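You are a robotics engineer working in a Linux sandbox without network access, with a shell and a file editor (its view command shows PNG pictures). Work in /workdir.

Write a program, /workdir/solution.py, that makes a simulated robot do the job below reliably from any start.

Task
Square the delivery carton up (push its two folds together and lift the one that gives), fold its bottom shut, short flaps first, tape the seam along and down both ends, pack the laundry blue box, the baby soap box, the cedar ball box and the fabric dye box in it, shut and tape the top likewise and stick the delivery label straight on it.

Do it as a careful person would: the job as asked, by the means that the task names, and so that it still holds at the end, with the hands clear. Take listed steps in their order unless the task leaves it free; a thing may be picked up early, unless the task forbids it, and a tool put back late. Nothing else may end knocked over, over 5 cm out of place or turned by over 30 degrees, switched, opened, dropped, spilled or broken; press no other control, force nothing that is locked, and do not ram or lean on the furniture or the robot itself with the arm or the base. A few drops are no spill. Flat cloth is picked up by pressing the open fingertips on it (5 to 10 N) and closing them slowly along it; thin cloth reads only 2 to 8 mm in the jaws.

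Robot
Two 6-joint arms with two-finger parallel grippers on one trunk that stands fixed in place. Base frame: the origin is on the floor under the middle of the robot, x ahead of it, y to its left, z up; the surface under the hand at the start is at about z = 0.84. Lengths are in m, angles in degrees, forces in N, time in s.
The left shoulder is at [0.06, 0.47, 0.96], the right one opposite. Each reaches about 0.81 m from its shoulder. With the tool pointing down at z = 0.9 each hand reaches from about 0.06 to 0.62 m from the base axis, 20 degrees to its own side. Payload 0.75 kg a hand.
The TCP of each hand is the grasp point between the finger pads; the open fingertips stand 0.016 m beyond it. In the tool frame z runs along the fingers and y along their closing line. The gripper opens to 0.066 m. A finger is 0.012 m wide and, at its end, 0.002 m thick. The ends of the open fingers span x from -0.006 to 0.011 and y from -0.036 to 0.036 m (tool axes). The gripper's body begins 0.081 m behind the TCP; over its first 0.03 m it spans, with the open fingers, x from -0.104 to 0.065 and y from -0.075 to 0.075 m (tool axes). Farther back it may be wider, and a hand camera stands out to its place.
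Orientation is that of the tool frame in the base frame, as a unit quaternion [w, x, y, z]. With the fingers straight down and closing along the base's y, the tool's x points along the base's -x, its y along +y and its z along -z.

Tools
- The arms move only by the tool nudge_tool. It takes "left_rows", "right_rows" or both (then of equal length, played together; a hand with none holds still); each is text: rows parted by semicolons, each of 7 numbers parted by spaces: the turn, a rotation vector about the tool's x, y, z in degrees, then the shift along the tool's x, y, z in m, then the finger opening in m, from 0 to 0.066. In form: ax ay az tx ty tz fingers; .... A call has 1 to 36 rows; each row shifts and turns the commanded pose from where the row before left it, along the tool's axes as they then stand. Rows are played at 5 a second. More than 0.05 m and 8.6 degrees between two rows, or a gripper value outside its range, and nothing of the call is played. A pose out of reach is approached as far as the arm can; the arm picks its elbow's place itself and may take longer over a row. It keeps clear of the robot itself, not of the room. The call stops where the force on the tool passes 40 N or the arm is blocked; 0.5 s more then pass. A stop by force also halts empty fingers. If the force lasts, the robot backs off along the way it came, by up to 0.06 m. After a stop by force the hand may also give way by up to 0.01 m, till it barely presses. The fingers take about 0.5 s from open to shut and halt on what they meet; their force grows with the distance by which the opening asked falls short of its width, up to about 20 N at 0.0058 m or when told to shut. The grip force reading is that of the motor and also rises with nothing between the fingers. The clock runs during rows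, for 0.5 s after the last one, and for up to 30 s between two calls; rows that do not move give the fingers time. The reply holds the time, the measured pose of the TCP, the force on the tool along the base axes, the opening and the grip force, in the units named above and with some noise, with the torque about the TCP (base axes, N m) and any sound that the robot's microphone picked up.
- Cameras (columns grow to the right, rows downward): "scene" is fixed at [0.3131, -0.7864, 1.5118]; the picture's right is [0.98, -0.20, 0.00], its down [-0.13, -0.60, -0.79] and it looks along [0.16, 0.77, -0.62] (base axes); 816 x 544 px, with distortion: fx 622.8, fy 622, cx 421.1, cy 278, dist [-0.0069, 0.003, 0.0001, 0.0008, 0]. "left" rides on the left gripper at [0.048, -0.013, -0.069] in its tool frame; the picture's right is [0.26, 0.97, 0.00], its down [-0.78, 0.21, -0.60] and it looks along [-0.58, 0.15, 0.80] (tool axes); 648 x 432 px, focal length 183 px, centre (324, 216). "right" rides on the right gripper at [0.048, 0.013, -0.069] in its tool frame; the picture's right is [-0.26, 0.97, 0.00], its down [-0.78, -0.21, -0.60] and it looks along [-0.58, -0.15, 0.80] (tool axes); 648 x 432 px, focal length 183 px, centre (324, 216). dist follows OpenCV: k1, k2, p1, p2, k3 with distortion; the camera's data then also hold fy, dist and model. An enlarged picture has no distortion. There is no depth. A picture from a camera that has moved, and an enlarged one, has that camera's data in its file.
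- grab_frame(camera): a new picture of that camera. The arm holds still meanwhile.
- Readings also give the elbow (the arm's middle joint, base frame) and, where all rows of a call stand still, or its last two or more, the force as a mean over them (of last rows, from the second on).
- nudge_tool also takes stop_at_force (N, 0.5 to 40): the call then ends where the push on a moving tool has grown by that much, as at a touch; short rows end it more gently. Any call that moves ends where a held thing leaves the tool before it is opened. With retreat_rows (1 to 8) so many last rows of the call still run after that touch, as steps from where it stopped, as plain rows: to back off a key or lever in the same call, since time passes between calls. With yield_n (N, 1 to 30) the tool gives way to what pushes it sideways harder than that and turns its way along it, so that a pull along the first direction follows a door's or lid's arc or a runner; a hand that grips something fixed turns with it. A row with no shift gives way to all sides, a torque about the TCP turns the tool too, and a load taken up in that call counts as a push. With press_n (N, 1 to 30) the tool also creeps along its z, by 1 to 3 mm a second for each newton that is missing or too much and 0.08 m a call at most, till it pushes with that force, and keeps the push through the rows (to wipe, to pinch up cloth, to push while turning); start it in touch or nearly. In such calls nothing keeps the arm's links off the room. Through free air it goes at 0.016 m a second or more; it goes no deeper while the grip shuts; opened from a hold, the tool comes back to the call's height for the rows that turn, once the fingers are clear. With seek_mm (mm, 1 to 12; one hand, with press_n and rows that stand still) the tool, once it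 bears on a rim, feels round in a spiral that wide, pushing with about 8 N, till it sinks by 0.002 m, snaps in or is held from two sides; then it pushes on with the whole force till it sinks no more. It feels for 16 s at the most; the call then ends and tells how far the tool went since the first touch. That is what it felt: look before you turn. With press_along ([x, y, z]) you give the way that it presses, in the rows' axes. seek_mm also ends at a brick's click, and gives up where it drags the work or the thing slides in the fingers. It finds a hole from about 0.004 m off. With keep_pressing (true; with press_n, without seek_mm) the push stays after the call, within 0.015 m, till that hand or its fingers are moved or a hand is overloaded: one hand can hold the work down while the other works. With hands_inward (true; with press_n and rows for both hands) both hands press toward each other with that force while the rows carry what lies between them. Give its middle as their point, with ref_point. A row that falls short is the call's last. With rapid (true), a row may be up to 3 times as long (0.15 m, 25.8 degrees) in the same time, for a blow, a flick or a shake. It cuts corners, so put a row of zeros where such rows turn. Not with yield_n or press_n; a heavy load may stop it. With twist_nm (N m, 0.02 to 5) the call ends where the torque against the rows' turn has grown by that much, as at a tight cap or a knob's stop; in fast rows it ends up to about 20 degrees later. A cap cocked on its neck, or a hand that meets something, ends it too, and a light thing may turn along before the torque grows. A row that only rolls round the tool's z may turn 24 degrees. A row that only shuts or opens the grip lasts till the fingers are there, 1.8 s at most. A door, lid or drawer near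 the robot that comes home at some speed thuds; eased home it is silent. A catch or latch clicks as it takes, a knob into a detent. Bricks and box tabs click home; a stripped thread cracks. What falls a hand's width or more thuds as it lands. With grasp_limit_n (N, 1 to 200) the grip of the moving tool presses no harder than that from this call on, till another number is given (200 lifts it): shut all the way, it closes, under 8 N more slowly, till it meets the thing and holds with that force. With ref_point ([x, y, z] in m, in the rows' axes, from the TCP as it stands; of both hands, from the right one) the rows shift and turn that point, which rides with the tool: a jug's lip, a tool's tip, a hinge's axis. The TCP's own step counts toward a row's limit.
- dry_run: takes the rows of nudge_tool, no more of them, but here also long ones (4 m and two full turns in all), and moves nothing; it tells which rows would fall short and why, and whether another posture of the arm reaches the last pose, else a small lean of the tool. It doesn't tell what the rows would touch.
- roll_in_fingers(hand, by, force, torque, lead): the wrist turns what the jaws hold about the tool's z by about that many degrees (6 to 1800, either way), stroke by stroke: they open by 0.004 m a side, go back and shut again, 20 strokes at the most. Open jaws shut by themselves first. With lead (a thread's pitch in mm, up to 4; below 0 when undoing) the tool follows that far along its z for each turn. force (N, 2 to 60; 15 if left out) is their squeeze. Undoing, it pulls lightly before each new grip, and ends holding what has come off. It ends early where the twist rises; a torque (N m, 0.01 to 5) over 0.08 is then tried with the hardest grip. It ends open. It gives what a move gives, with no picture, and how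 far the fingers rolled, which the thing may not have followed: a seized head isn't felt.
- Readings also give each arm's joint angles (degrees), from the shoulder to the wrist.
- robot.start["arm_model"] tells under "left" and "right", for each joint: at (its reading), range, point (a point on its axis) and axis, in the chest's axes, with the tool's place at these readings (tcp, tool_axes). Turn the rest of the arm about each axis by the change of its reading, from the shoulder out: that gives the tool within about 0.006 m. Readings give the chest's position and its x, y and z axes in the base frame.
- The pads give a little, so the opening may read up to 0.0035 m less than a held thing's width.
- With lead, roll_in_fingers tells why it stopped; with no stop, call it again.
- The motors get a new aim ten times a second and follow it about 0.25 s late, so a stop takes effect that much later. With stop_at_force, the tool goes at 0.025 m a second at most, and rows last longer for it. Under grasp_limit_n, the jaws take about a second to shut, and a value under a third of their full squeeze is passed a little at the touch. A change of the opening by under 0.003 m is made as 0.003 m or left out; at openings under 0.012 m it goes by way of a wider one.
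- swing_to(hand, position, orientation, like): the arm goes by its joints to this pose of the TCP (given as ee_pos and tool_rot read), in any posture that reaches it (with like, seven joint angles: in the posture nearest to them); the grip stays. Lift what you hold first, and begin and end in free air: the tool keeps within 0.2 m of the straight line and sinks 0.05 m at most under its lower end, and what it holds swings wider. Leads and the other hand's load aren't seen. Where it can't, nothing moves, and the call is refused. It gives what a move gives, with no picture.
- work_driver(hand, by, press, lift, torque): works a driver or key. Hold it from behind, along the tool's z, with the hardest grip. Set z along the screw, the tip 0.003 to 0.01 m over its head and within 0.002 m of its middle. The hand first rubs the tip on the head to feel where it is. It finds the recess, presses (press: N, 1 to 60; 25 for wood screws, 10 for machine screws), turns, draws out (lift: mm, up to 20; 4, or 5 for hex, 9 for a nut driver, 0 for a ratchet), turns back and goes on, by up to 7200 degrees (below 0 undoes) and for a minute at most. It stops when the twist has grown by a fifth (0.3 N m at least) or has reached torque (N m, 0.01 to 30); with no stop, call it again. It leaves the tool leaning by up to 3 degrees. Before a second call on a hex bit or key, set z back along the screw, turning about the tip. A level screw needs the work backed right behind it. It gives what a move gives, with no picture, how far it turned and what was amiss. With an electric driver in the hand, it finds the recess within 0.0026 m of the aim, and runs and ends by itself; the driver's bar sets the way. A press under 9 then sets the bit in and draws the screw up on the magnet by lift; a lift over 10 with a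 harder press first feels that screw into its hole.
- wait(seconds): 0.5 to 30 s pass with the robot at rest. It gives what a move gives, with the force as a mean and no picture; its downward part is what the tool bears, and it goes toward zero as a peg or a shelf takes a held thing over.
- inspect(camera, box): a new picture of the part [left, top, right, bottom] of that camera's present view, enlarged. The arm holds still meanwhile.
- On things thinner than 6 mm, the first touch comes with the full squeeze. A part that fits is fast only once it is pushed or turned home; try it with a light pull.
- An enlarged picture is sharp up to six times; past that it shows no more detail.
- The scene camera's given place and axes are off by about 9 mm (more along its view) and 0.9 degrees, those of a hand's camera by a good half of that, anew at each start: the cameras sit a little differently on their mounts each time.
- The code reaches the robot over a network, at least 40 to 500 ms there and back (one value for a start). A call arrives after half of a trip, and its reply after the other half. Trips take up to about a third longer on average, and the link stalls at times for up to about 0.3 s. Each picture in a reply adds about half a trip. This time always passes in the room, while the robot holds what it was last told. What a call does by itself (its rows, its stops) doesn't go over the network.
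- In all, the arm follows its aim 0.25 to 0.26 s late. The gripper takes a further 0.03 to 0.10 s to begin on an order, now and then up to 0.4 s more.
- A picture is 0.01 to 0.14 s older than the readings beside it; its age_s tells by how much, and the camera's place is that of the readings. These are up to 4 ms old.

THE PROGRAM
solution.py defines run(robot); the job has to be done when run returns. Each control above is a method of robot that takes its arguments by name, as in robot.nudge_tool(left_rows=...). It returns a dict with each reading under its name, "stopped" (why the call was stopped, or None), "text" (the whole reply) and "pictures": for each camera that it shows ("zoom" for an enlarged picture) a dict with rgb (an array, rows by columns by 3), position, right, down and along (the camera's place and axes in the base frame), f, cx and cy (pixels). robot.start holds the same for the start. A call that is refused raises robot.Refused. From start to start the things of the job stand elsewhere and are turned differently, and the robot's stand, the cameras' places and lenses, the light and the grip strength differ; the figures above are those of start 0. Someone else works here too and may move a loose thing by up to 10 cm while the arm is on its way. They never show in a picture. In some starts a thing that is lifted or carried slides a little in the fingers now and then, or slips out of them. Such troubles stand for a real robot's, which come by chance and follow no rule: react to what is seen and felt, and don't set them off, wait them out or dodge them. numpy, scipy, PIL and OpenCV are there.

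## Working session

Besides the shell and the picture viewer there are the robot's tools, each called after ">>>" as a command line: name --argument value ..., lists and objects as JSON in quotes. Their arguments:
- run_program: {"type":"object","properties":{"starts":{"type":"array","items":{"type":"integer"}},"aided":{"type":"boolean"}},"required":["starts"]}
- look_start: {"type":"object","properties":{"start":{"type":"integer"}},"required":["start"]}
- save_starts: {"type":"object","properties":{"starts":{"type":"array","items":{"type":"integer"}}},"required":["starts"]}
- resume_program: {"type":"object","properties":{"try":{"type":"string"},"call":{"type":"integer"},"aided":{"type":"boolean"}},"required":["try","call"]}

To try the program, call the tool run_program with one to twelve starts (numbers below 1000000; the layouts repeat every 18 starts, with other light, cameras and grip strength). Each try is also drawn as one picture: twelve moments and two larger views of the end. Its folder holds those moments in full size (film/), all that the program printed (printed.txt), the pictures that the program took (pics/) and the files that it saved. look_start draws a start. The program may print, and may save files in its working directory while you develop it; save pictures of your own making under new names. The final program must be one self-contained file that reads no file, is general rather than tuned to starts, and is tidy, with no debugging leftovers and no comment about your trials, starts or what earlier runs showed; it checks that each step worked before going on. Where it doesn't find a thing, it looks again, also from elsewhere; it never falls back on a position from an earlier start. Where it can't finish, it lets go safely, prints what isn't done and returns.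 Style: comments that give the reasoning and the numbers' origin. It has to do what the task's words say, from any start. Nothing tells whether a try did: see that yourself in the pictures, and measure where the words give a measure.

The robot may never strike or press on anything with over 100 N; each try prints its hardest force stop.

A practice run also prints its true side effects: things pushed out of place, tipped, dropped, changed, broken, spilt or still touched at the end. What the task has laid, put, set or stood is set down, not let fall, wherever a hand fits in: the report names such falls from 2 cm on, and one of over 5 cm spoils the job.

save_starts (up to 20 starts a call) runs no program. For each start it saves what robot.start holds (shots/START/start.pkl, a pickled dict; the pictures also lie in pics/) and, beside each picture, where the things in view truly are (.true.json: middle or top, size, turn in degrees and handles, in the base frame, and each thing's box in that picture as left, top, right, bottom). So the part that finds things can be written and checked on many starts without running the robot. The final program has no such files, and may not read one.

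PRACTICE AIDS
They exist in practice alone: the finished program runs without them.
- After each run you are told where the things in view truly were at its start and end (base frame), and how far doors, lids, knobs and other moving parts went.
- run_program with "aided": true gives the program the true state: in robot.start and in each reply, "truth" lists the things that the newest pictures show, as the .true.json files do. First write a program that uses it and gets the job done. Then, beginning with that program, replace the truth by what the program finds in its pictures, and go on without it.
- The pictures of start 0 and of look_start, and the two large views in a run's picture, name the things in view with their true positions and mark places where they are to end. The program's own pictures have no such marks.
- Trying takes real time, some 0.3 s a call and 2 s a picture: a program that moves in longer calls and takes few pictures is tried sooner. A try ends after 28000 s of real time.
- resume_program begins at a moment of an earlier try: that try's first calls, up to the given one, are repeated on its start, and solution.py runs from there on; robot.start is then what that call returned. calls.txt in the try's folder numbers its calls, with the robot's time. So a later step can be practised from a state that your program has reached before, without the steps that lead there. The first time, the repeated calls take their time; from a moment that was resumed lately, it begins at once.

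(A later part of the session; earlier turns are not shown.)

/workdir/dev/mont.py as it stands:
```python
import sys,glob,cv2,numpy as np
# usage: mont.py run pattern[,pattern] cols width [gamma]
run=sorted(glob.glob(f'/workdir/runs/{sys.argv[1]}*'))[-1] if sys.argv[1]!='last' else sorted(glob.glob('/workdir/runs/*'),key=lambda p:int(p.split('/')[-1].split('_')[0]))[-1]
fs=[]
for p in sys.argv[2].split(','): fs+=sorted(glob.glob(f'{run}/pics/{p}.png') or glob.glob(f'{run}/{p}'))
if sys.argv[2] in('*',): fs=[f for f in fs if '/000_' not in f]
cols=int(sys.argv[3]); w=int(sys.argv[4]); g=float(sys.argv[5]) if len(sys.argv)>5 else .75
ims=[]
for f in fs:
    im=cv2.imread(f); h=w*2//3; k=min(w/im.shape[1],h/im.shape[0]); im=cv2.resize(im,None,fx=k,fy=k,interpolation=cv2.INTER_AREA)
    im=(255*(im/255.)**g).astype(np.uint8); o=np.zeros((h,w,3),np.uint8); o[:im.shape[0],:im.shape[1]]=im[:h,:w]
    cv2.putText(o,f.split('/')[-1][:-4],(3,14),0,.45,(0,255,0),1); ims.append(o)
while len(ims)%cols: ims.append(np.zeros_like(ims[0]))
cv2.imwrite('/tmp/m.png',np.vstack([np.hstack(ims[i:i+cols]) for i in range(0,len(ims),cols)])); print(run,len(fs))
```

>>> resume_program --try "040_start0" --call 100 --aided true

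```text
start 0: the program ran to its end; ended at 229 s after 27 calls; force stops 0; side effects: pc carton back is still touched; pc carton back bottom is still touched; pc carton front bottom is still touched; picture: runs/041_start0/film.png
truly, at the start (base frame, m): laundry blue box middle [0.439, 0.193, 0.869], turned -89.0 degrees; delivery carton inside top [0.4, -0.115, 0.918], turned -90.0 degrees; baby soap box middle [0.442, 0.083, 0.868], turned -89.0 degrees; cedar ball box middle [0.354, 0.191, 0.87], turned -89.0 degrees; fabric dye box middle [0.357, 0.081, 0.867], turned -89.0 degrees; delivery label middle [0.566, 0.141, 0.926], turned -89.0 degrees; delivery carton left bottom flap middle [0.36, -0.08, 0.848], turned to 0.0 degrees (shut 90.0, open 0.0); goods board middle [0.486, 0.139, 0.845], turned -89.0 degrees; delivery carton front bottom flap middle [0.356, -0.115, 0.842], turned to 0.0 degrees (shut 90.0, open 0.0); delivery carton left wall middle [0.445, -0.08, 0.848], turned to 2.0 degrees (shut 90.0, open 0.0); delivery carton back bottom flap middle [0.356, -0.265, 0.851], turned to 0.0 degrees (shut 90.0, open 0.0); label feeder middle [0.592, 0.142, 0.888], turned -89.0 degrees; delivery carton right bottom flap middle [0.36, -0.3, 0.844], turned to -0.0 degrees (shut 90.0, open 0.0); delivery carton back wall middle [0.445, -0.265, 0.851], turned to 178.0 degrees (shut 90.0, open 0.0); delivery carton left top flap middle [0.53, -0.08, 0.848], turned to 0.0 degrees (shut 90.0, open 0.0); delivery carton front top flap middle [0.534, -0.115, 0.842], turned to 0.0 degrees (shut 90.0, open 0.0)
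truly, at the end (base frame, m): delivery carton middle [0.406, 0.033, 0.966], turned -179.0 degrees; delivery carton inside top [0.407, -0.044, 1.011], turned -179.0 degrees; delivery label middle [0.566, 0.142, 0.926], turned -89.0 degrees; delivery carton back bottom flap middle [0.401, -0.117, 1.055], turned to 5.8 degrees (shut 90.0, open 0.0); delivery carton front bottom flap middle [0.407, -0.005, 1.016], turned to 90.3 degrees (shut 90.0, open 0.0); delivery carton left bottom flap middle [0.478, -0.041, 1.005], turned to 102.1 degrees (shut 90.0, open 0.0); delivery carton back wall middle [0.401, -0.121, 0.966], turned to 92.6 degrees (shut 90.0, open 0.0); delivery carton right bottom flap middle [0.33, -0.046, 1.013], turned to 90.0 degrees (shut 90.0, open 0.0); delivery carton left wall middle [0.516, -0.043, 0.966], turned to 87.4 degrees (shut 90.0, open 0.0); delivery carton right wall middle [0.292, -0.045, 0.966], turned to 87.4 degrees (shut 90.0, open 0.0); delivery carton back top flap middle [0.401, -0.122, 0.878], turned to -2.1 degrees (shut 90.0, open 0.0); delivery carton front top flap middle [0.406, 0.028, 0.877], turned to 7.2 degrees (shut 90.0, open 0.0); delivery carton left top flap middle [0.515, -0.043, 0.881], turned to 1.1 degrees (shut 90.0, open 0.0); delivery carton right top flap middle [0.292, -0.045, 0.881], turned to -0.0 degrees (shut 90.0, open 0.0); goods board middle [0.486, 0.139, 0.845], turned -89.0 degrees; label feeder middle [0.592, 0.142, 0.888], turned -89.0 degrees
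truly, parts that move: delivery carton left bottom flap turns from 90 (shut) to 0 (open) degrees: 0 at the start, 0 to 172 on the way, 102.1 at the end; delivery carton front bottom flap turns from 90 (shut) to 0 (open) degrees: 0 at the start, 0 to 90.3 on the way, 90.3 at the end; delivery carton left wall turns from 90 (shut) to 0 (open) degrees: 2 at the start, 2 to 92.5 on the way, 87.4 at the end; delivery carton back bottom flap turns from 90 (shut) to 0 (open) degrees: 0 at the start, -2.5 to 17.9 on the way, 5.8 at the end; delivery carton right bottom flap turns from 90 (shut) to 0 (open) degrees: -0 at the start, -0 to 150 on the way, 90 at the end; delivery carton back wall turns from 90 (shut) to 0 (open) degrees: 178 at the start, 87.5 to 178 on the way, 92.6 at the end; delivery carton left top flap turns from 90 (shut) to 0 (open) degrees: 0 at the start, 0 to 1.2 on the way, 1.1 at the end; delivery carton front top flap turns from 90 (shut) to 0 (open) degrees: 0 at the start, -0.3 to 13.1 on the way, 7.2 at the end
[array([ 50.959,  14.58 ,  77.613,   0.   ,  87.807, 135.958])]
turned n=10 C=[ 0.424 -0.092  0.966] seam=-0.0 h=[-0 -0 -1.] sh=87 B=[  0  68  -1 102.] T=[ 1 -0  0  1.] 
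down n=15 C=[ 0.424 -0.092  0.966] seam=0.0 h=[-0 -0 -1.] sh=88 B=[  0 118  -1 102.] T=[ 1 -0  0  1.] 
op 0.0138 n=16 C=[ 0.42  -0.091  0.966] seam=0.5 h=[-0  0 -1.] sh=87 B=[  0 150  -1 102.] T=[ 1 -0  0  1.] 
back n=18 C=[ 0.417 -0.091  0.966] seam=0.7 h=[ 0  0 -1.] sh=88 B=[  0  80  -1 102.] T=[ 1 -0  0  1.] 
saved shorts2 041_start0 call 18
at 10 n=24 C=[ 0.415 -0.09   0.966] seam=-0.1 h=[-0  0 -1.] sh=88 B=[  8  80   7 102.] T=[ 1 -0  0  1.] 
     [-9.6 13.4 -1.7] [-10.6  -7.6  -3.5] [array([2., 2., 2.]), array([ 1., -4., -3.])]
at 30 n=25 C=[ 0.417 -0.089  0.966] seam=-0.3 h=[ 0  0 -1.] sh=90 B=[ 20  81  18 102.] T=[ 1 -0  0  1.] 
     [-9.5 20.5  1.6] [-10.7 -18.3   1.4] [array([11.,  9., 10.]), array([  8., -13.,   2.])]
at 60 n=26 C=[ 0.415 -0.072  0.965] seam=-0.3 h=[-0   -0.01 -1  ] sh=88 B=[ 49  85   8 102.] T=[13 -0 -5  1.] 
     [-7.2 30.8  8.7] [ -9.  -32.8   1.3] [array([22., 21., 25.]), array([ 17., -26.,  -1.])]
at 90 n=27 C=[ 0.404 -0.044  0.966] seam=0.6 h=[-0 -0 -1.] sh=87 B=[ 90  90   6 102.] T=[ 7 -0 -2  1.] 
     [-4.6  9.8  7.4] [-12.9  -9.7   2. ] [array([ 2., -0., 17.]), array([ 3., -2.,  7.])]
saved longs 041_start0 call 28
```

```bash
cd /workdir; tail -1 runs/041*/calls.txt; python3 dev/mont.py last '*' 4 400 0.8
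```

```text
127 229.3 s grab_frame
/workdir/runs/041_start0 4
```

View /tmp/m.png

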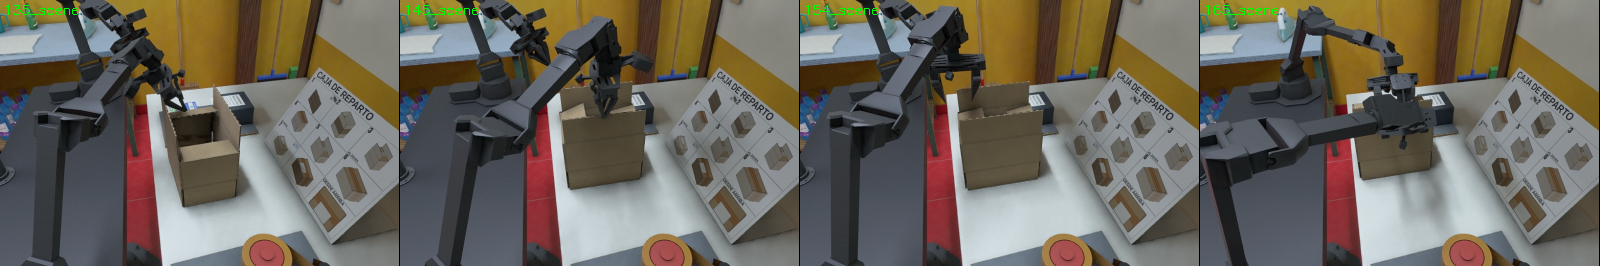

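```bash
cd /workdir; ls; ls runs | tail -20; wc -l src/* dev/*.py
```

```text
dev
pics
runs
shots
solution.py
src
start0
022_start0
023_start0
024_start0
025_start0
026_start0
027_start0
028_start0
029_start0
030_start0
031_start0
032_start0
033_start0
034_start0
035_start0
036_start0
037_start0
038_start0
039_start0
040_start0
041_start0
      0 src/__pycache__
    167 src/a_geom.py
    257 src/b_arm.py
     41 src/c_things.py
     75 src/d_ways.py
     20 dev/cal1.py
     33 dev/cal2.py
     32 dev/dry.py
    108 dev/h.py
     16 dev/kin.py
    145 dev/lib.py
     14 dev/mont.py
     18 dev/rect.py
     21 dev/sysid.py
     95 dev/vis.py
   1042 totalwc: src/__pycache__: Is a directory
```

```bash
cd /workdir; cat src/a_geom.py src/b_arm.py
```

```text
import itertools
import math

import cv2
import numpy as np
from scipy.ndimage import gaussian_filter1d, map_coordinates
from scipy.optimize import least_squares

# ---------------------------------------------------------------- geometry

X, Y, Z = np.eye(3)
EYE = np.eye(3)


class Trouble(Exception):
    """A step could not be done or did not hold."""


def vec(*values):
    return np.array(values, float)


def norm(v):
    return float(np.linalg.norm(v))


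def unit(v):
    return np.asarray(v, float) / norm(v)


def sind(a):
    return math.sin(math.radians(a))


def cosd(a):
    return math.cos(math.radians(a))


def wrap(a, period=360.0):
    return (a + period / 2) % period - period / 2


def heading(v):
    return math.degrees(math.atan2(v[1], v[0]))


def turn(rotvec):
    """Rotation matrix of a rotation vector given in degrees."""
    return cv2.Rodrigues(np.radians(np.asarray(rotvec, float)))[0]


def turn_of(R):
    """Rotation vector of a matrix, in degrees."""
    s = vec(R[2, 1] - R[1, 2], R[0, 2] - R[2, 0], R[1, 0] - R[0, 1]) / 2
    c = (np.trace(R) - 1) / 2
    if c > -0.9:
        return np.degrees(s * (math.atan2(norm(s), c) / norm(s) if norm(s) > 1e-12 else 1.0))
    return np.degrees(cv2.Rodrigues(R)[0].ravel())


def rot_z(a):
    c, s = cosd(a), sind(a)
    return np.array([[c, -s, 0], [s, c, 0], [0, 0, 1.0]])


def rot_y(a):
    c, s = cosd(a), sind(a)
    return np.array([[c, 0, s], [0, 1.0, 0], [-s, 0, c]])


def rot_x(a):
    c, s = cosd(a), sind(a)
    return np.array([[1.0, 0, 0], [0, c, -s], [0, s, c]])


def from_quat(q):
    s = norm(q[1:])
    return turn(np.asarray(q[1:]) / s * 2 * math.degrees(math.atan2(s, q[0]))) if s > 1e-9 else EYE


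def to_quat(R):
    v = turn_of(R)
    a = norm(v)
    return [cosd(a / 2)] + [float(c) for c in v / max(a, 1e-9) * sind(a / 2)]


def aim(azimuth, dip, roll=0.0):
    """Tool axes with the fingers toward `azimuth`, `dip` below level; at roll 0 the jaws close level."""
    return rot_z(azimuth) @ rot_y(90 + dip) @ rot_z(roll)


def axes(z, y):
    """Tool axes with the fingers along z, closing as nearly along y as can be."""
    z = unit(z)
    y = unit(y - z * (y @ z))
    return np.column_stack([np.cross(y, z), y, z])


class Pose:
    """A place p and axes R. `a * b` chains two poses, `a(points)` maps points."""

    def __init__(self, p=(0, 0, 0), R=EYE):
        self.p, self.R = np.asarray(p, float), R

    def __mul__(self, other):
        return Pose(self.p + self.R @ other.p, self.R @ other.R)

    def __call__(self, points):
        return np.asarray(points, float) @ self.R.T + self.p

    def __add__(self, shift):
        return Pose(self.p + shift, self.R)

    def __sub__(self, shift):
        return Pose(self.p - shift, self.R)

    def inv(self):
        return Pose(-self.R.T @ self.p, self.R.T)

    def ahead(self, distance):
        return self + self.R[:, 2] * distance

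    def turned(self, rotvec, about):
        R = turn(rotvec)
        return Pose(about + R @ (self.p - about), R @ self.R)

    def toward(self, other, share):
        return Pose(self.p + (other.p - self.p) * share, self.R @ turn(turn_of(self.R.T @ other.R) * share))


CORNERS = np.array(list(itertools.product((-1, 1), repeat=3)), float)
EDGES = [(a, b) for a in range(8) for b in range(a + 1, 8) if np.abs(CORNERS[a] - CORNERS[b]).sum() == 2]


def block(centre, size, R=EYE):
    """The eight corners of a cuboid; things are modelled as arrays of these."""
    return np.asarray(centre, float) + (CORNERS * np.asarray(size) / 2) @ R.T


def span(x, y, z):
    return block([np.mean(x), np.mean(y), np.mean(z)], [x[1] - x[0], y[1] - y[0], z[1] - z[0]])


def half_axes(blocks):
    return np.stack([blocks[:, 4] - blocks[:, 0], blocks[:, 2] - blocks[:, 0], blocks[:, 1] - blocks[:, 0]], 1) / 2


def ray_hits(origin, points, blocks, limit=np.inf):
    """Whether each ray from origin through a point meets a block within `limit` times its length."""
    if not len(blocks) or not len(points):
        return np.zeros(len(points), bool)
    E = half_axes(blocks)
    E = E / (E * E).sum(2, keepdims=True)
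    start = np.einsum('bij,bj->bi', E, origin - blocks.mean(1))[:, None]
    step = (points - origin) @ E.transpose(0, 2, 1)
    step = np.where(np.abs(step) < 1e-9, 1e-9, step)
    t0, t1 = (-1 - start) / step, (1 - start) / step
    near, far = np.minimum(t0, t1).max(2), np.maximum(t0, t1).min(2)
    return ((near < far) & (far > 0) & (near < limit)).any(0)


def distances(points, blocks):
    """Signed distance of every point from every block: an array of blocks by points."""
    E = half_axes(blocks)
    half = np.linalg.norm(E, axis=2)
    d = np.abs((points[None] - blocks.mean(1)[:, None]) @ (E / half[..., None]).transpose(0, 2, 1)) - half[:, None]
    return np.linalg.norm(np.maximum(d, 0), axis=2) + np.minimum(d.max(2), 0)
from a_geom import *
# ---------------------------------------------------------------- the arms

# Link lengths and joint ranges as robot.start["arm_model"] gives them, taken back to all joints at zero.
UPPER_ARM, FOREARM, HAND = vec(0.0595, 0, 0.3), 0.3, 0.2
JOINT_LOW, JOINT_HIGH = vec(-175, -104, 2, -175, -105, -175), vec(175, 70, 178, 175, 126, 175)
LINKS = ((rot_z, 2, 0 * X), (rot_y, 1, 0 * X), (rot_y, 1, UPPER_ARM), (rot_z, 2, 0.2 * Z), (rot_y, 1, 0.1 * Z),
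         (rot_z, 2, 0.07 * Z))
# Mass (kg) and its centre for the links after the waist: typical for an arm of this build.
MASSES = ((1, 0.80, vec(0.02, 0, 0.227)), (2, 0.39, 0.105 * Z), (3, 0.27, 0.05 * Z), (4, 0.13, 0.047 * Z),
          (5, 0.60, vec(-0.015, 0, 0.045)))
# A joint rests off its command by SAG per N m of weight, and trails it by STICK plus DRAG per N m
# (degrees, fitted to the readings against the commands).
SAG = vec(0, 0.22, 0.12, 0.55, 0.25, 0.3)
STICK = vec(0.16, 0.50, 0.35, 0.22, 0.26, 0.19)
DRAG = vec(0, 0.10, 0.04, 0, 0, 0)
OPEN = 0.066
TIP = 0.016  # the fingertips stand this far beyond the TCP


def finger_points(opening):
    """Points on both fingers in tool axes: 12 mm wide at the tip, 52 mm wide and 20 mm thick at the root."""
    profile = ((TIP, 0.006, 0, 0.002), (0.006, 0.009, 0.001, 0.007), (-0.006, 0.013, 0.002, 0.012),
               (-0.02, 0.017, 0.004, 0.018), (-0.035, 0.021, 0.005, 0.024), (-0.05, 0.027, 0.007, 0.027),
               (-0.07, 0.021, 0.007, 0.027))
    return np.array([(0.002 + sx * wide, sy * (opening / 2 + y), z) for z, wide, inner, outer in profile
                     for y in (inner, outer) for sx in (-1, 0, 1) for sy in (-1, 1)])


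# The finger rail, the motor, the camera block on its bracket, and the wrist (tool axes, measured in pictures).
HAND_BLOCKS = np.array([span((-0.025, 0.027), (-0.075, 0.075), (-0.097, -0.072)),
                        span((-0.038, 0.015), (-0.035, 0.035), (-0.13, -0.08)),
                        span((-0.07, -0.035), (-0.02, 0.02), (-0.132, -0.108)),
                        span((-0.107, -0.064), (-0.023, 0.023), (-0.135, -0.09)),
                        span((-0.025, 0.025), (-0.03, 0.03), (-0.2, -0.13))])


def edge_points(blocks, step=0.018):
    points = []
    for B in blocks:
        for a, b in EDGES:
            points += list(np.linspace(B[a], B[b], 2 + int(norm(B[a] - B[b]) / step)))
    return np.unique(np.round(points, 5), axis=0)


def rod(a, b, width):
    along = unit(b - a)
    return block((a + b) / 2, (width, width, norm(b - a)), axes(along, X if abs(along[0]) < 0.9 else Y))


class Arm:
    """One arm. Poses and joint angles here are true ones; `error` is what the motors' readings lack."""

    def __init__(self, name):
        self.name = name
        self.side = 1 if name == 'left' else -1
        self.shoulder = vec(0.06, 0.47 * self.side, 0.96)
        self.signs = vec(-self.side, 1, 1, -self.side, 1, -self.side)  # the left arm's roll joints count backward
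        self.error = np.zeros(6)
        self.mount = np.zeros(6)  # the hand camera's shift (mm) and turn (degrees) on its mount
        stalk = span((0.025, 0.064), (-0.013 * self.side - 0.012, -0.013 * self.side + 0.012), (-0.088, -0.064))
        self.blocks = np.concatenate([HAND_BLOCKS, [stalk]])
        self.body = edge_points(self.blocks)
        self.load = None  # (mass, centre in tool axes) of what is carried
        self.grip = OPEN
        self.trail = np.zeros(6)  # per joint, from -1 to 1: the way it last moved
        self.trim = np.zeros(6)  # what the model of sag and friction lacks at the present place
        self.read = self.q = self.pose = self.force = self.opening = self.goal = self.q_goal = self.sent = None

    def frames(self, q):
        """Each joint's point, the axes after it and its own axis; and the tool's pose."""
        p, R, joints = self.shoulder, EYE, []
        for angle, (rot, axis, offset) in zip(q, LINKS):
            p = p + R @ offset
            R = R @ rot(angle)
            joints.append((p, R, R[:, axis]))
        return joints, Pose(p + R[:, 2] * (HAND - 0.07), R)

    def forward(self, q):
        return self.frames(q)[1]

    def stretch(self, pose):
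        """Distance from shoulder to wrist; the arm is straight at 0.606 m."""
        return norm(pose.p - pose.R[:, 2] * HAND - self.shoulder)

    def postures(self, pose, margin=0.0):
        """The joint angles that give this pose, elbow up: none, one or two."""
        w = pose.p - pose.R[:, 2] * HAND - self.shoulder
        upper = norm(UPPER_ARM)
        c = (w @ w - upper ** 2 - FOREARM ** 2) / (2 * upper * FOREARM)
        if abs(c) > 1:
            return []
        bend, crank = math.acos(c), math.atan2(UPPER_ARM[0], UPPER_ARM[2])
        lean = math.atan2(math.hypot(w[0], w[1]), w[2]) - math.atan2(FOREARM * math.sin(bend), upper + FOREARM * c)
        arm = np.degrees([math.atan2(w[1], w[0]), lean - crank, bend + crank])
        M = (rot_z(arm[0]) @ rot_y(arm[1] + arm[2])).T @ pose.R
        found = [np.r_[arm, np.degrees([math.atan2(s * M[1, 2], s * M[0, 2]),
                                        math.atan2(s * math.hypot(M[0, 2], M[1, 2]), M[2, 2]),
                                        math.atan2(s * M[2, 1], -s * M[2, 0])])] for s in (1, -1)]
        return [q for q in found if (q - self.error > JOINT_LOW + margin).all()
                and (q - self.error < JOINT_HIGH - margin).all()]

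    def posture(self, pose, like):
        return min(self.postures(pose, 1.0), key=lambda q: np.abs(q - like).sum(), default=None)

    def weight(self, q):
        """The torque of gravity about each joint."""
        joints, tool = self.frames(q)
        masses = [(link, mass, joints[link][0] + joints[link][1] @ centre) for link, mass, centre in MASSES]
        if self.load:
            masses.append((5, self.load[0], tool(self.load[1])))
        return vec(*[sum(9.81 * mass * (axis[1] * (at[0] - p[0]) - axis[0] * (at[1] - p[1]))
                         for link, mass, at in masses if link >= j) for j, (p, _, axis) in enumerate(joints)])

    def command(self, q):
        """The pose to command so that the arm truly comes to q, against its sag and friction."""
        torque = self.weight(q)
        return self.forward(q - self.error - SAG * torque + self.trail * (STICK + DRAG * np.abs(torque)) + self.trim)

    def points(self, pose, opening=None, fingers=True):
        tips = finger_points(self.grip if opening is None else opening)
        return pose(np.concatenate([self.body, tips]) if fingers else self.body)

    def limbs(self, q):
        """Upper arm, forearm and wrist housing as blocks."""
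        joints = self.frames(q)[0]
        elbow, wrist, R = joints[2][0], joints[4][0], joints[3][1]
        return np.array([rod(self.shoulder, elbow, 0.07), rod(elbow, wrist, 0.055),
                         block(wrist + R @ vec(0, 0, -0.015), (0.075, 0.085, 0.09), R)])

    def solid(self, q, opening=None):
        """The whole arm as blocks."""
        half = (self.grip if opening is None else opening) / 2
        fingers = [span((0.002 - wide, 0.002 + wide), sorted((s * (half + inner), s * (half + outer))), z)
                   for s in (-1, 1) for wide, inner, outer, z in ((0.011, 0, 0.009, (0, TIP)),
                                                                  (0.019, 0.002, 0.02, (-0.028, 0)),
                                                                  (0.027, 0.004, 0.027, (-0.072, -0.028)))]
        return np.concatenate([self.limbs(q), self.forward(q)(np.concatenate([self.blocks, fingers]))])


class Rig:
    """Both arms, driven in true poses."""

    def __init__(self, robot):
        self.robot = robot
        self.left, self.right = self.arms = Arm('left'), Arm('right')
        self.reply = None
        self.take(robot.start)
        for arm in self.arms:
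            arm.grip = arm.opening
            self.adopt(arm)

    def take(self, reply):
        self.reply = reply
        for arm in self.arms:
            if arm.name + '_ee_pos' in reply:
                angles = reply[arm.name + '_joint angles']
                arm.read = vec(*angles[:2], *angles[3:]) * arm.signs
                arm.told = Pose(reply[arm.name + '_ee_pos'], from_quat(reply[arm.name + '_tool_rot']))
                arm.force = vec(*reply.get(arm.name + '_mean force', reply[arm.name + '_contact_force']))
                arm.opening = reply[arm.name + '_opening']
            arm.q = arm.read + arm.error
            arm.pose = arm.forward(arm.q) + (arm.told.p - arm.forward(arm.read).p)
        return reply

    def adopt(self, arm):
        """After a stop the command lies where the tool is read."""
        arm.goal, arm.q_goal, arm.sent = arm.pose, arm.q, arm.told
        arm.trim = np.zeros(6)

    def swing(self, arm, pose, like=None):
        """Go by the joints, through free air."""
        q = arm.posture(pose, arm.q * vec(1, 1, 1, 0.5, 1, 0.5) if like is None else like)
        if q is None:
            raise Trouble(f'the {arm.name} hand cannot reach {pose.p.round(3)}')
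        arm.trail, arm.trim = np.clip((q - arm.q) / 2, -1, 1), np.zeros(6)
        sent, angles = arm.command(q), [float(a) for a in (q - arm.error) * arm.signs]
        reply = self.take(self.robot.swing_to(hand=arm.name, position=[float(c) for c in sent.p],
                                              orientation=to_quat(sent.R), like=angles[:2] + [0.0] + angles[2:]))
        arm.goal, arm.q_goal, arm.sent = pose, q, sent
        if reply['stopped']:
            self.adopt(arm)
            raise Trouble(f'the {arm.name} arm was stopped on its way: {reply["stopped"]}')

    def rows(self, arm, path):
        """Turn true poses into the rows of nudge_tool."""
        rows = []
        for pose, grip in path:
            q = arm.posture(pose, arm.q_goal)
            if q is None or np.abs(q - arm.q_goal).max() > 60:
                raise Trouble(f'the {arm.name} hand cannot reach {pose.p.round(3)}')
            step = q - arm.q_goal
            arm.trail = np.clip(arm.trail + step / 0.12, -1, 1)
            arm.trim = arm.trim * math.exp(-np.abs(step).max() / 25)
            sent = arm.command(q)
            local = arm.sent.inv() * sent
            spin = turn_of(local.R)
            parts = math.ceil(max(norm(local.p) / 0.048, norm(spin) / 8.3, 1e-6))
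            for k in range(parts):
                shift = turn(-spin * k / parts) @ local.p / parts
                rows.append('%.4f %.4f %.4f %.6f %.6f %.6f %.4f' % (*spin / parts, *shift, grip))
            arm.goal, arm.q_goal, arm.sent, arm.grip = pose, q, sent, grip
        return rows

    def move(self, ways, speed=0.12, spin=30.0, hold=0, **options):
        """Move each arm through its list of poses, the arms' legs in step. A number in a list sets the jaws."""
        ways = {arm: way if isinstance(way, list) else [way] for arm, way in ways.items()}
        state = {arm: (arm.goal, arm.grip) for arm in ways}
        paths = {arm: [] for arm in ways}
        for leg in range(max(map(len, ways.values()))):
            ends, count = {}, 1
            for arm, way in ways.items():
                item = way[min(leg, len(way) - 1)]
                pose, grip = state[arm]
                ends[arm] = (item if isinstance(item, tuple) else (item, grip) if isinstance(item, Pose)
                             else (pose, item))
                step = pose.inv() * ends[arm][0]
                count = max(count, math.ceil(5 * max(norm(step.p) / speed, norm(turn_of(step.R)) / spin) - 1e-6),
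                            3 if ends[arm][1] != grip else 1)
            for arm in ways:
                paths[arm] += [(state[arm][0].toward(ends[arm][0], k / count), ends[arm][1])
                               for k in range(1, count + 1)]
            state = ends
        saved = {arm: dict(vars(arm)) for arm in ways}
        try:
            steps = [{arm: self.rows(arm, [paths[arm][min(k, len(paths[arm]) - 1)]]) for arm in ways}
                     for k in range(len(paths[next(iter(ways))]) + hold)]
        except Trouble:
            for arm in ways:
                vars(arm).update(saved[arm])
            raise
        rows = {arm: [] for arm in ways}
        for step in steps:
            count = max(map(len, step.values()))
            for arm, some in step.items():
                rows[arm] += some + ['0 0 0 0 0 0 ' + some[-1].split()[-1]] * (count - len(some))
        for first in range(0, len(rows[next(iter(ways))]), 36):
            text = {arm.name + '_rows': '; '.join(rows[arm][first:first + 36]) for arm in ways}
            reply = self.take(self.robot.nudge_tool(**text, **options))
            if reply['stopped']:
                for arm in ways:
                    self.adopt(arm)
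                raise Trouble(f'a move was stopped: {reply["stopped"]}')

    def settle(self, *arms, within=0.0012, tries=3):
        """In free air: take out what the readings still lack of the goal."""
        for _ in range(tries):
            off = [arm for arm in arms if norm(arm.goal.p - arm.pose.p) > within]
            if not off:
                return
            for arm in off:
                lack = arm.q_goal - arm.q
                lack = np.where(np.abs(lack) > 0.07, np.clip(lack, -2, 2), 0)
                onward = lack * arm.trail > 0.5 * np.abs(lack)
                arm.trim = arm.trim + np.where(onward, lack, 0)
                arm.trail = np.where(lack != 0, np.sign(lack), arm.trail)
            self.move({arm: arm.goal for arm in off})
```

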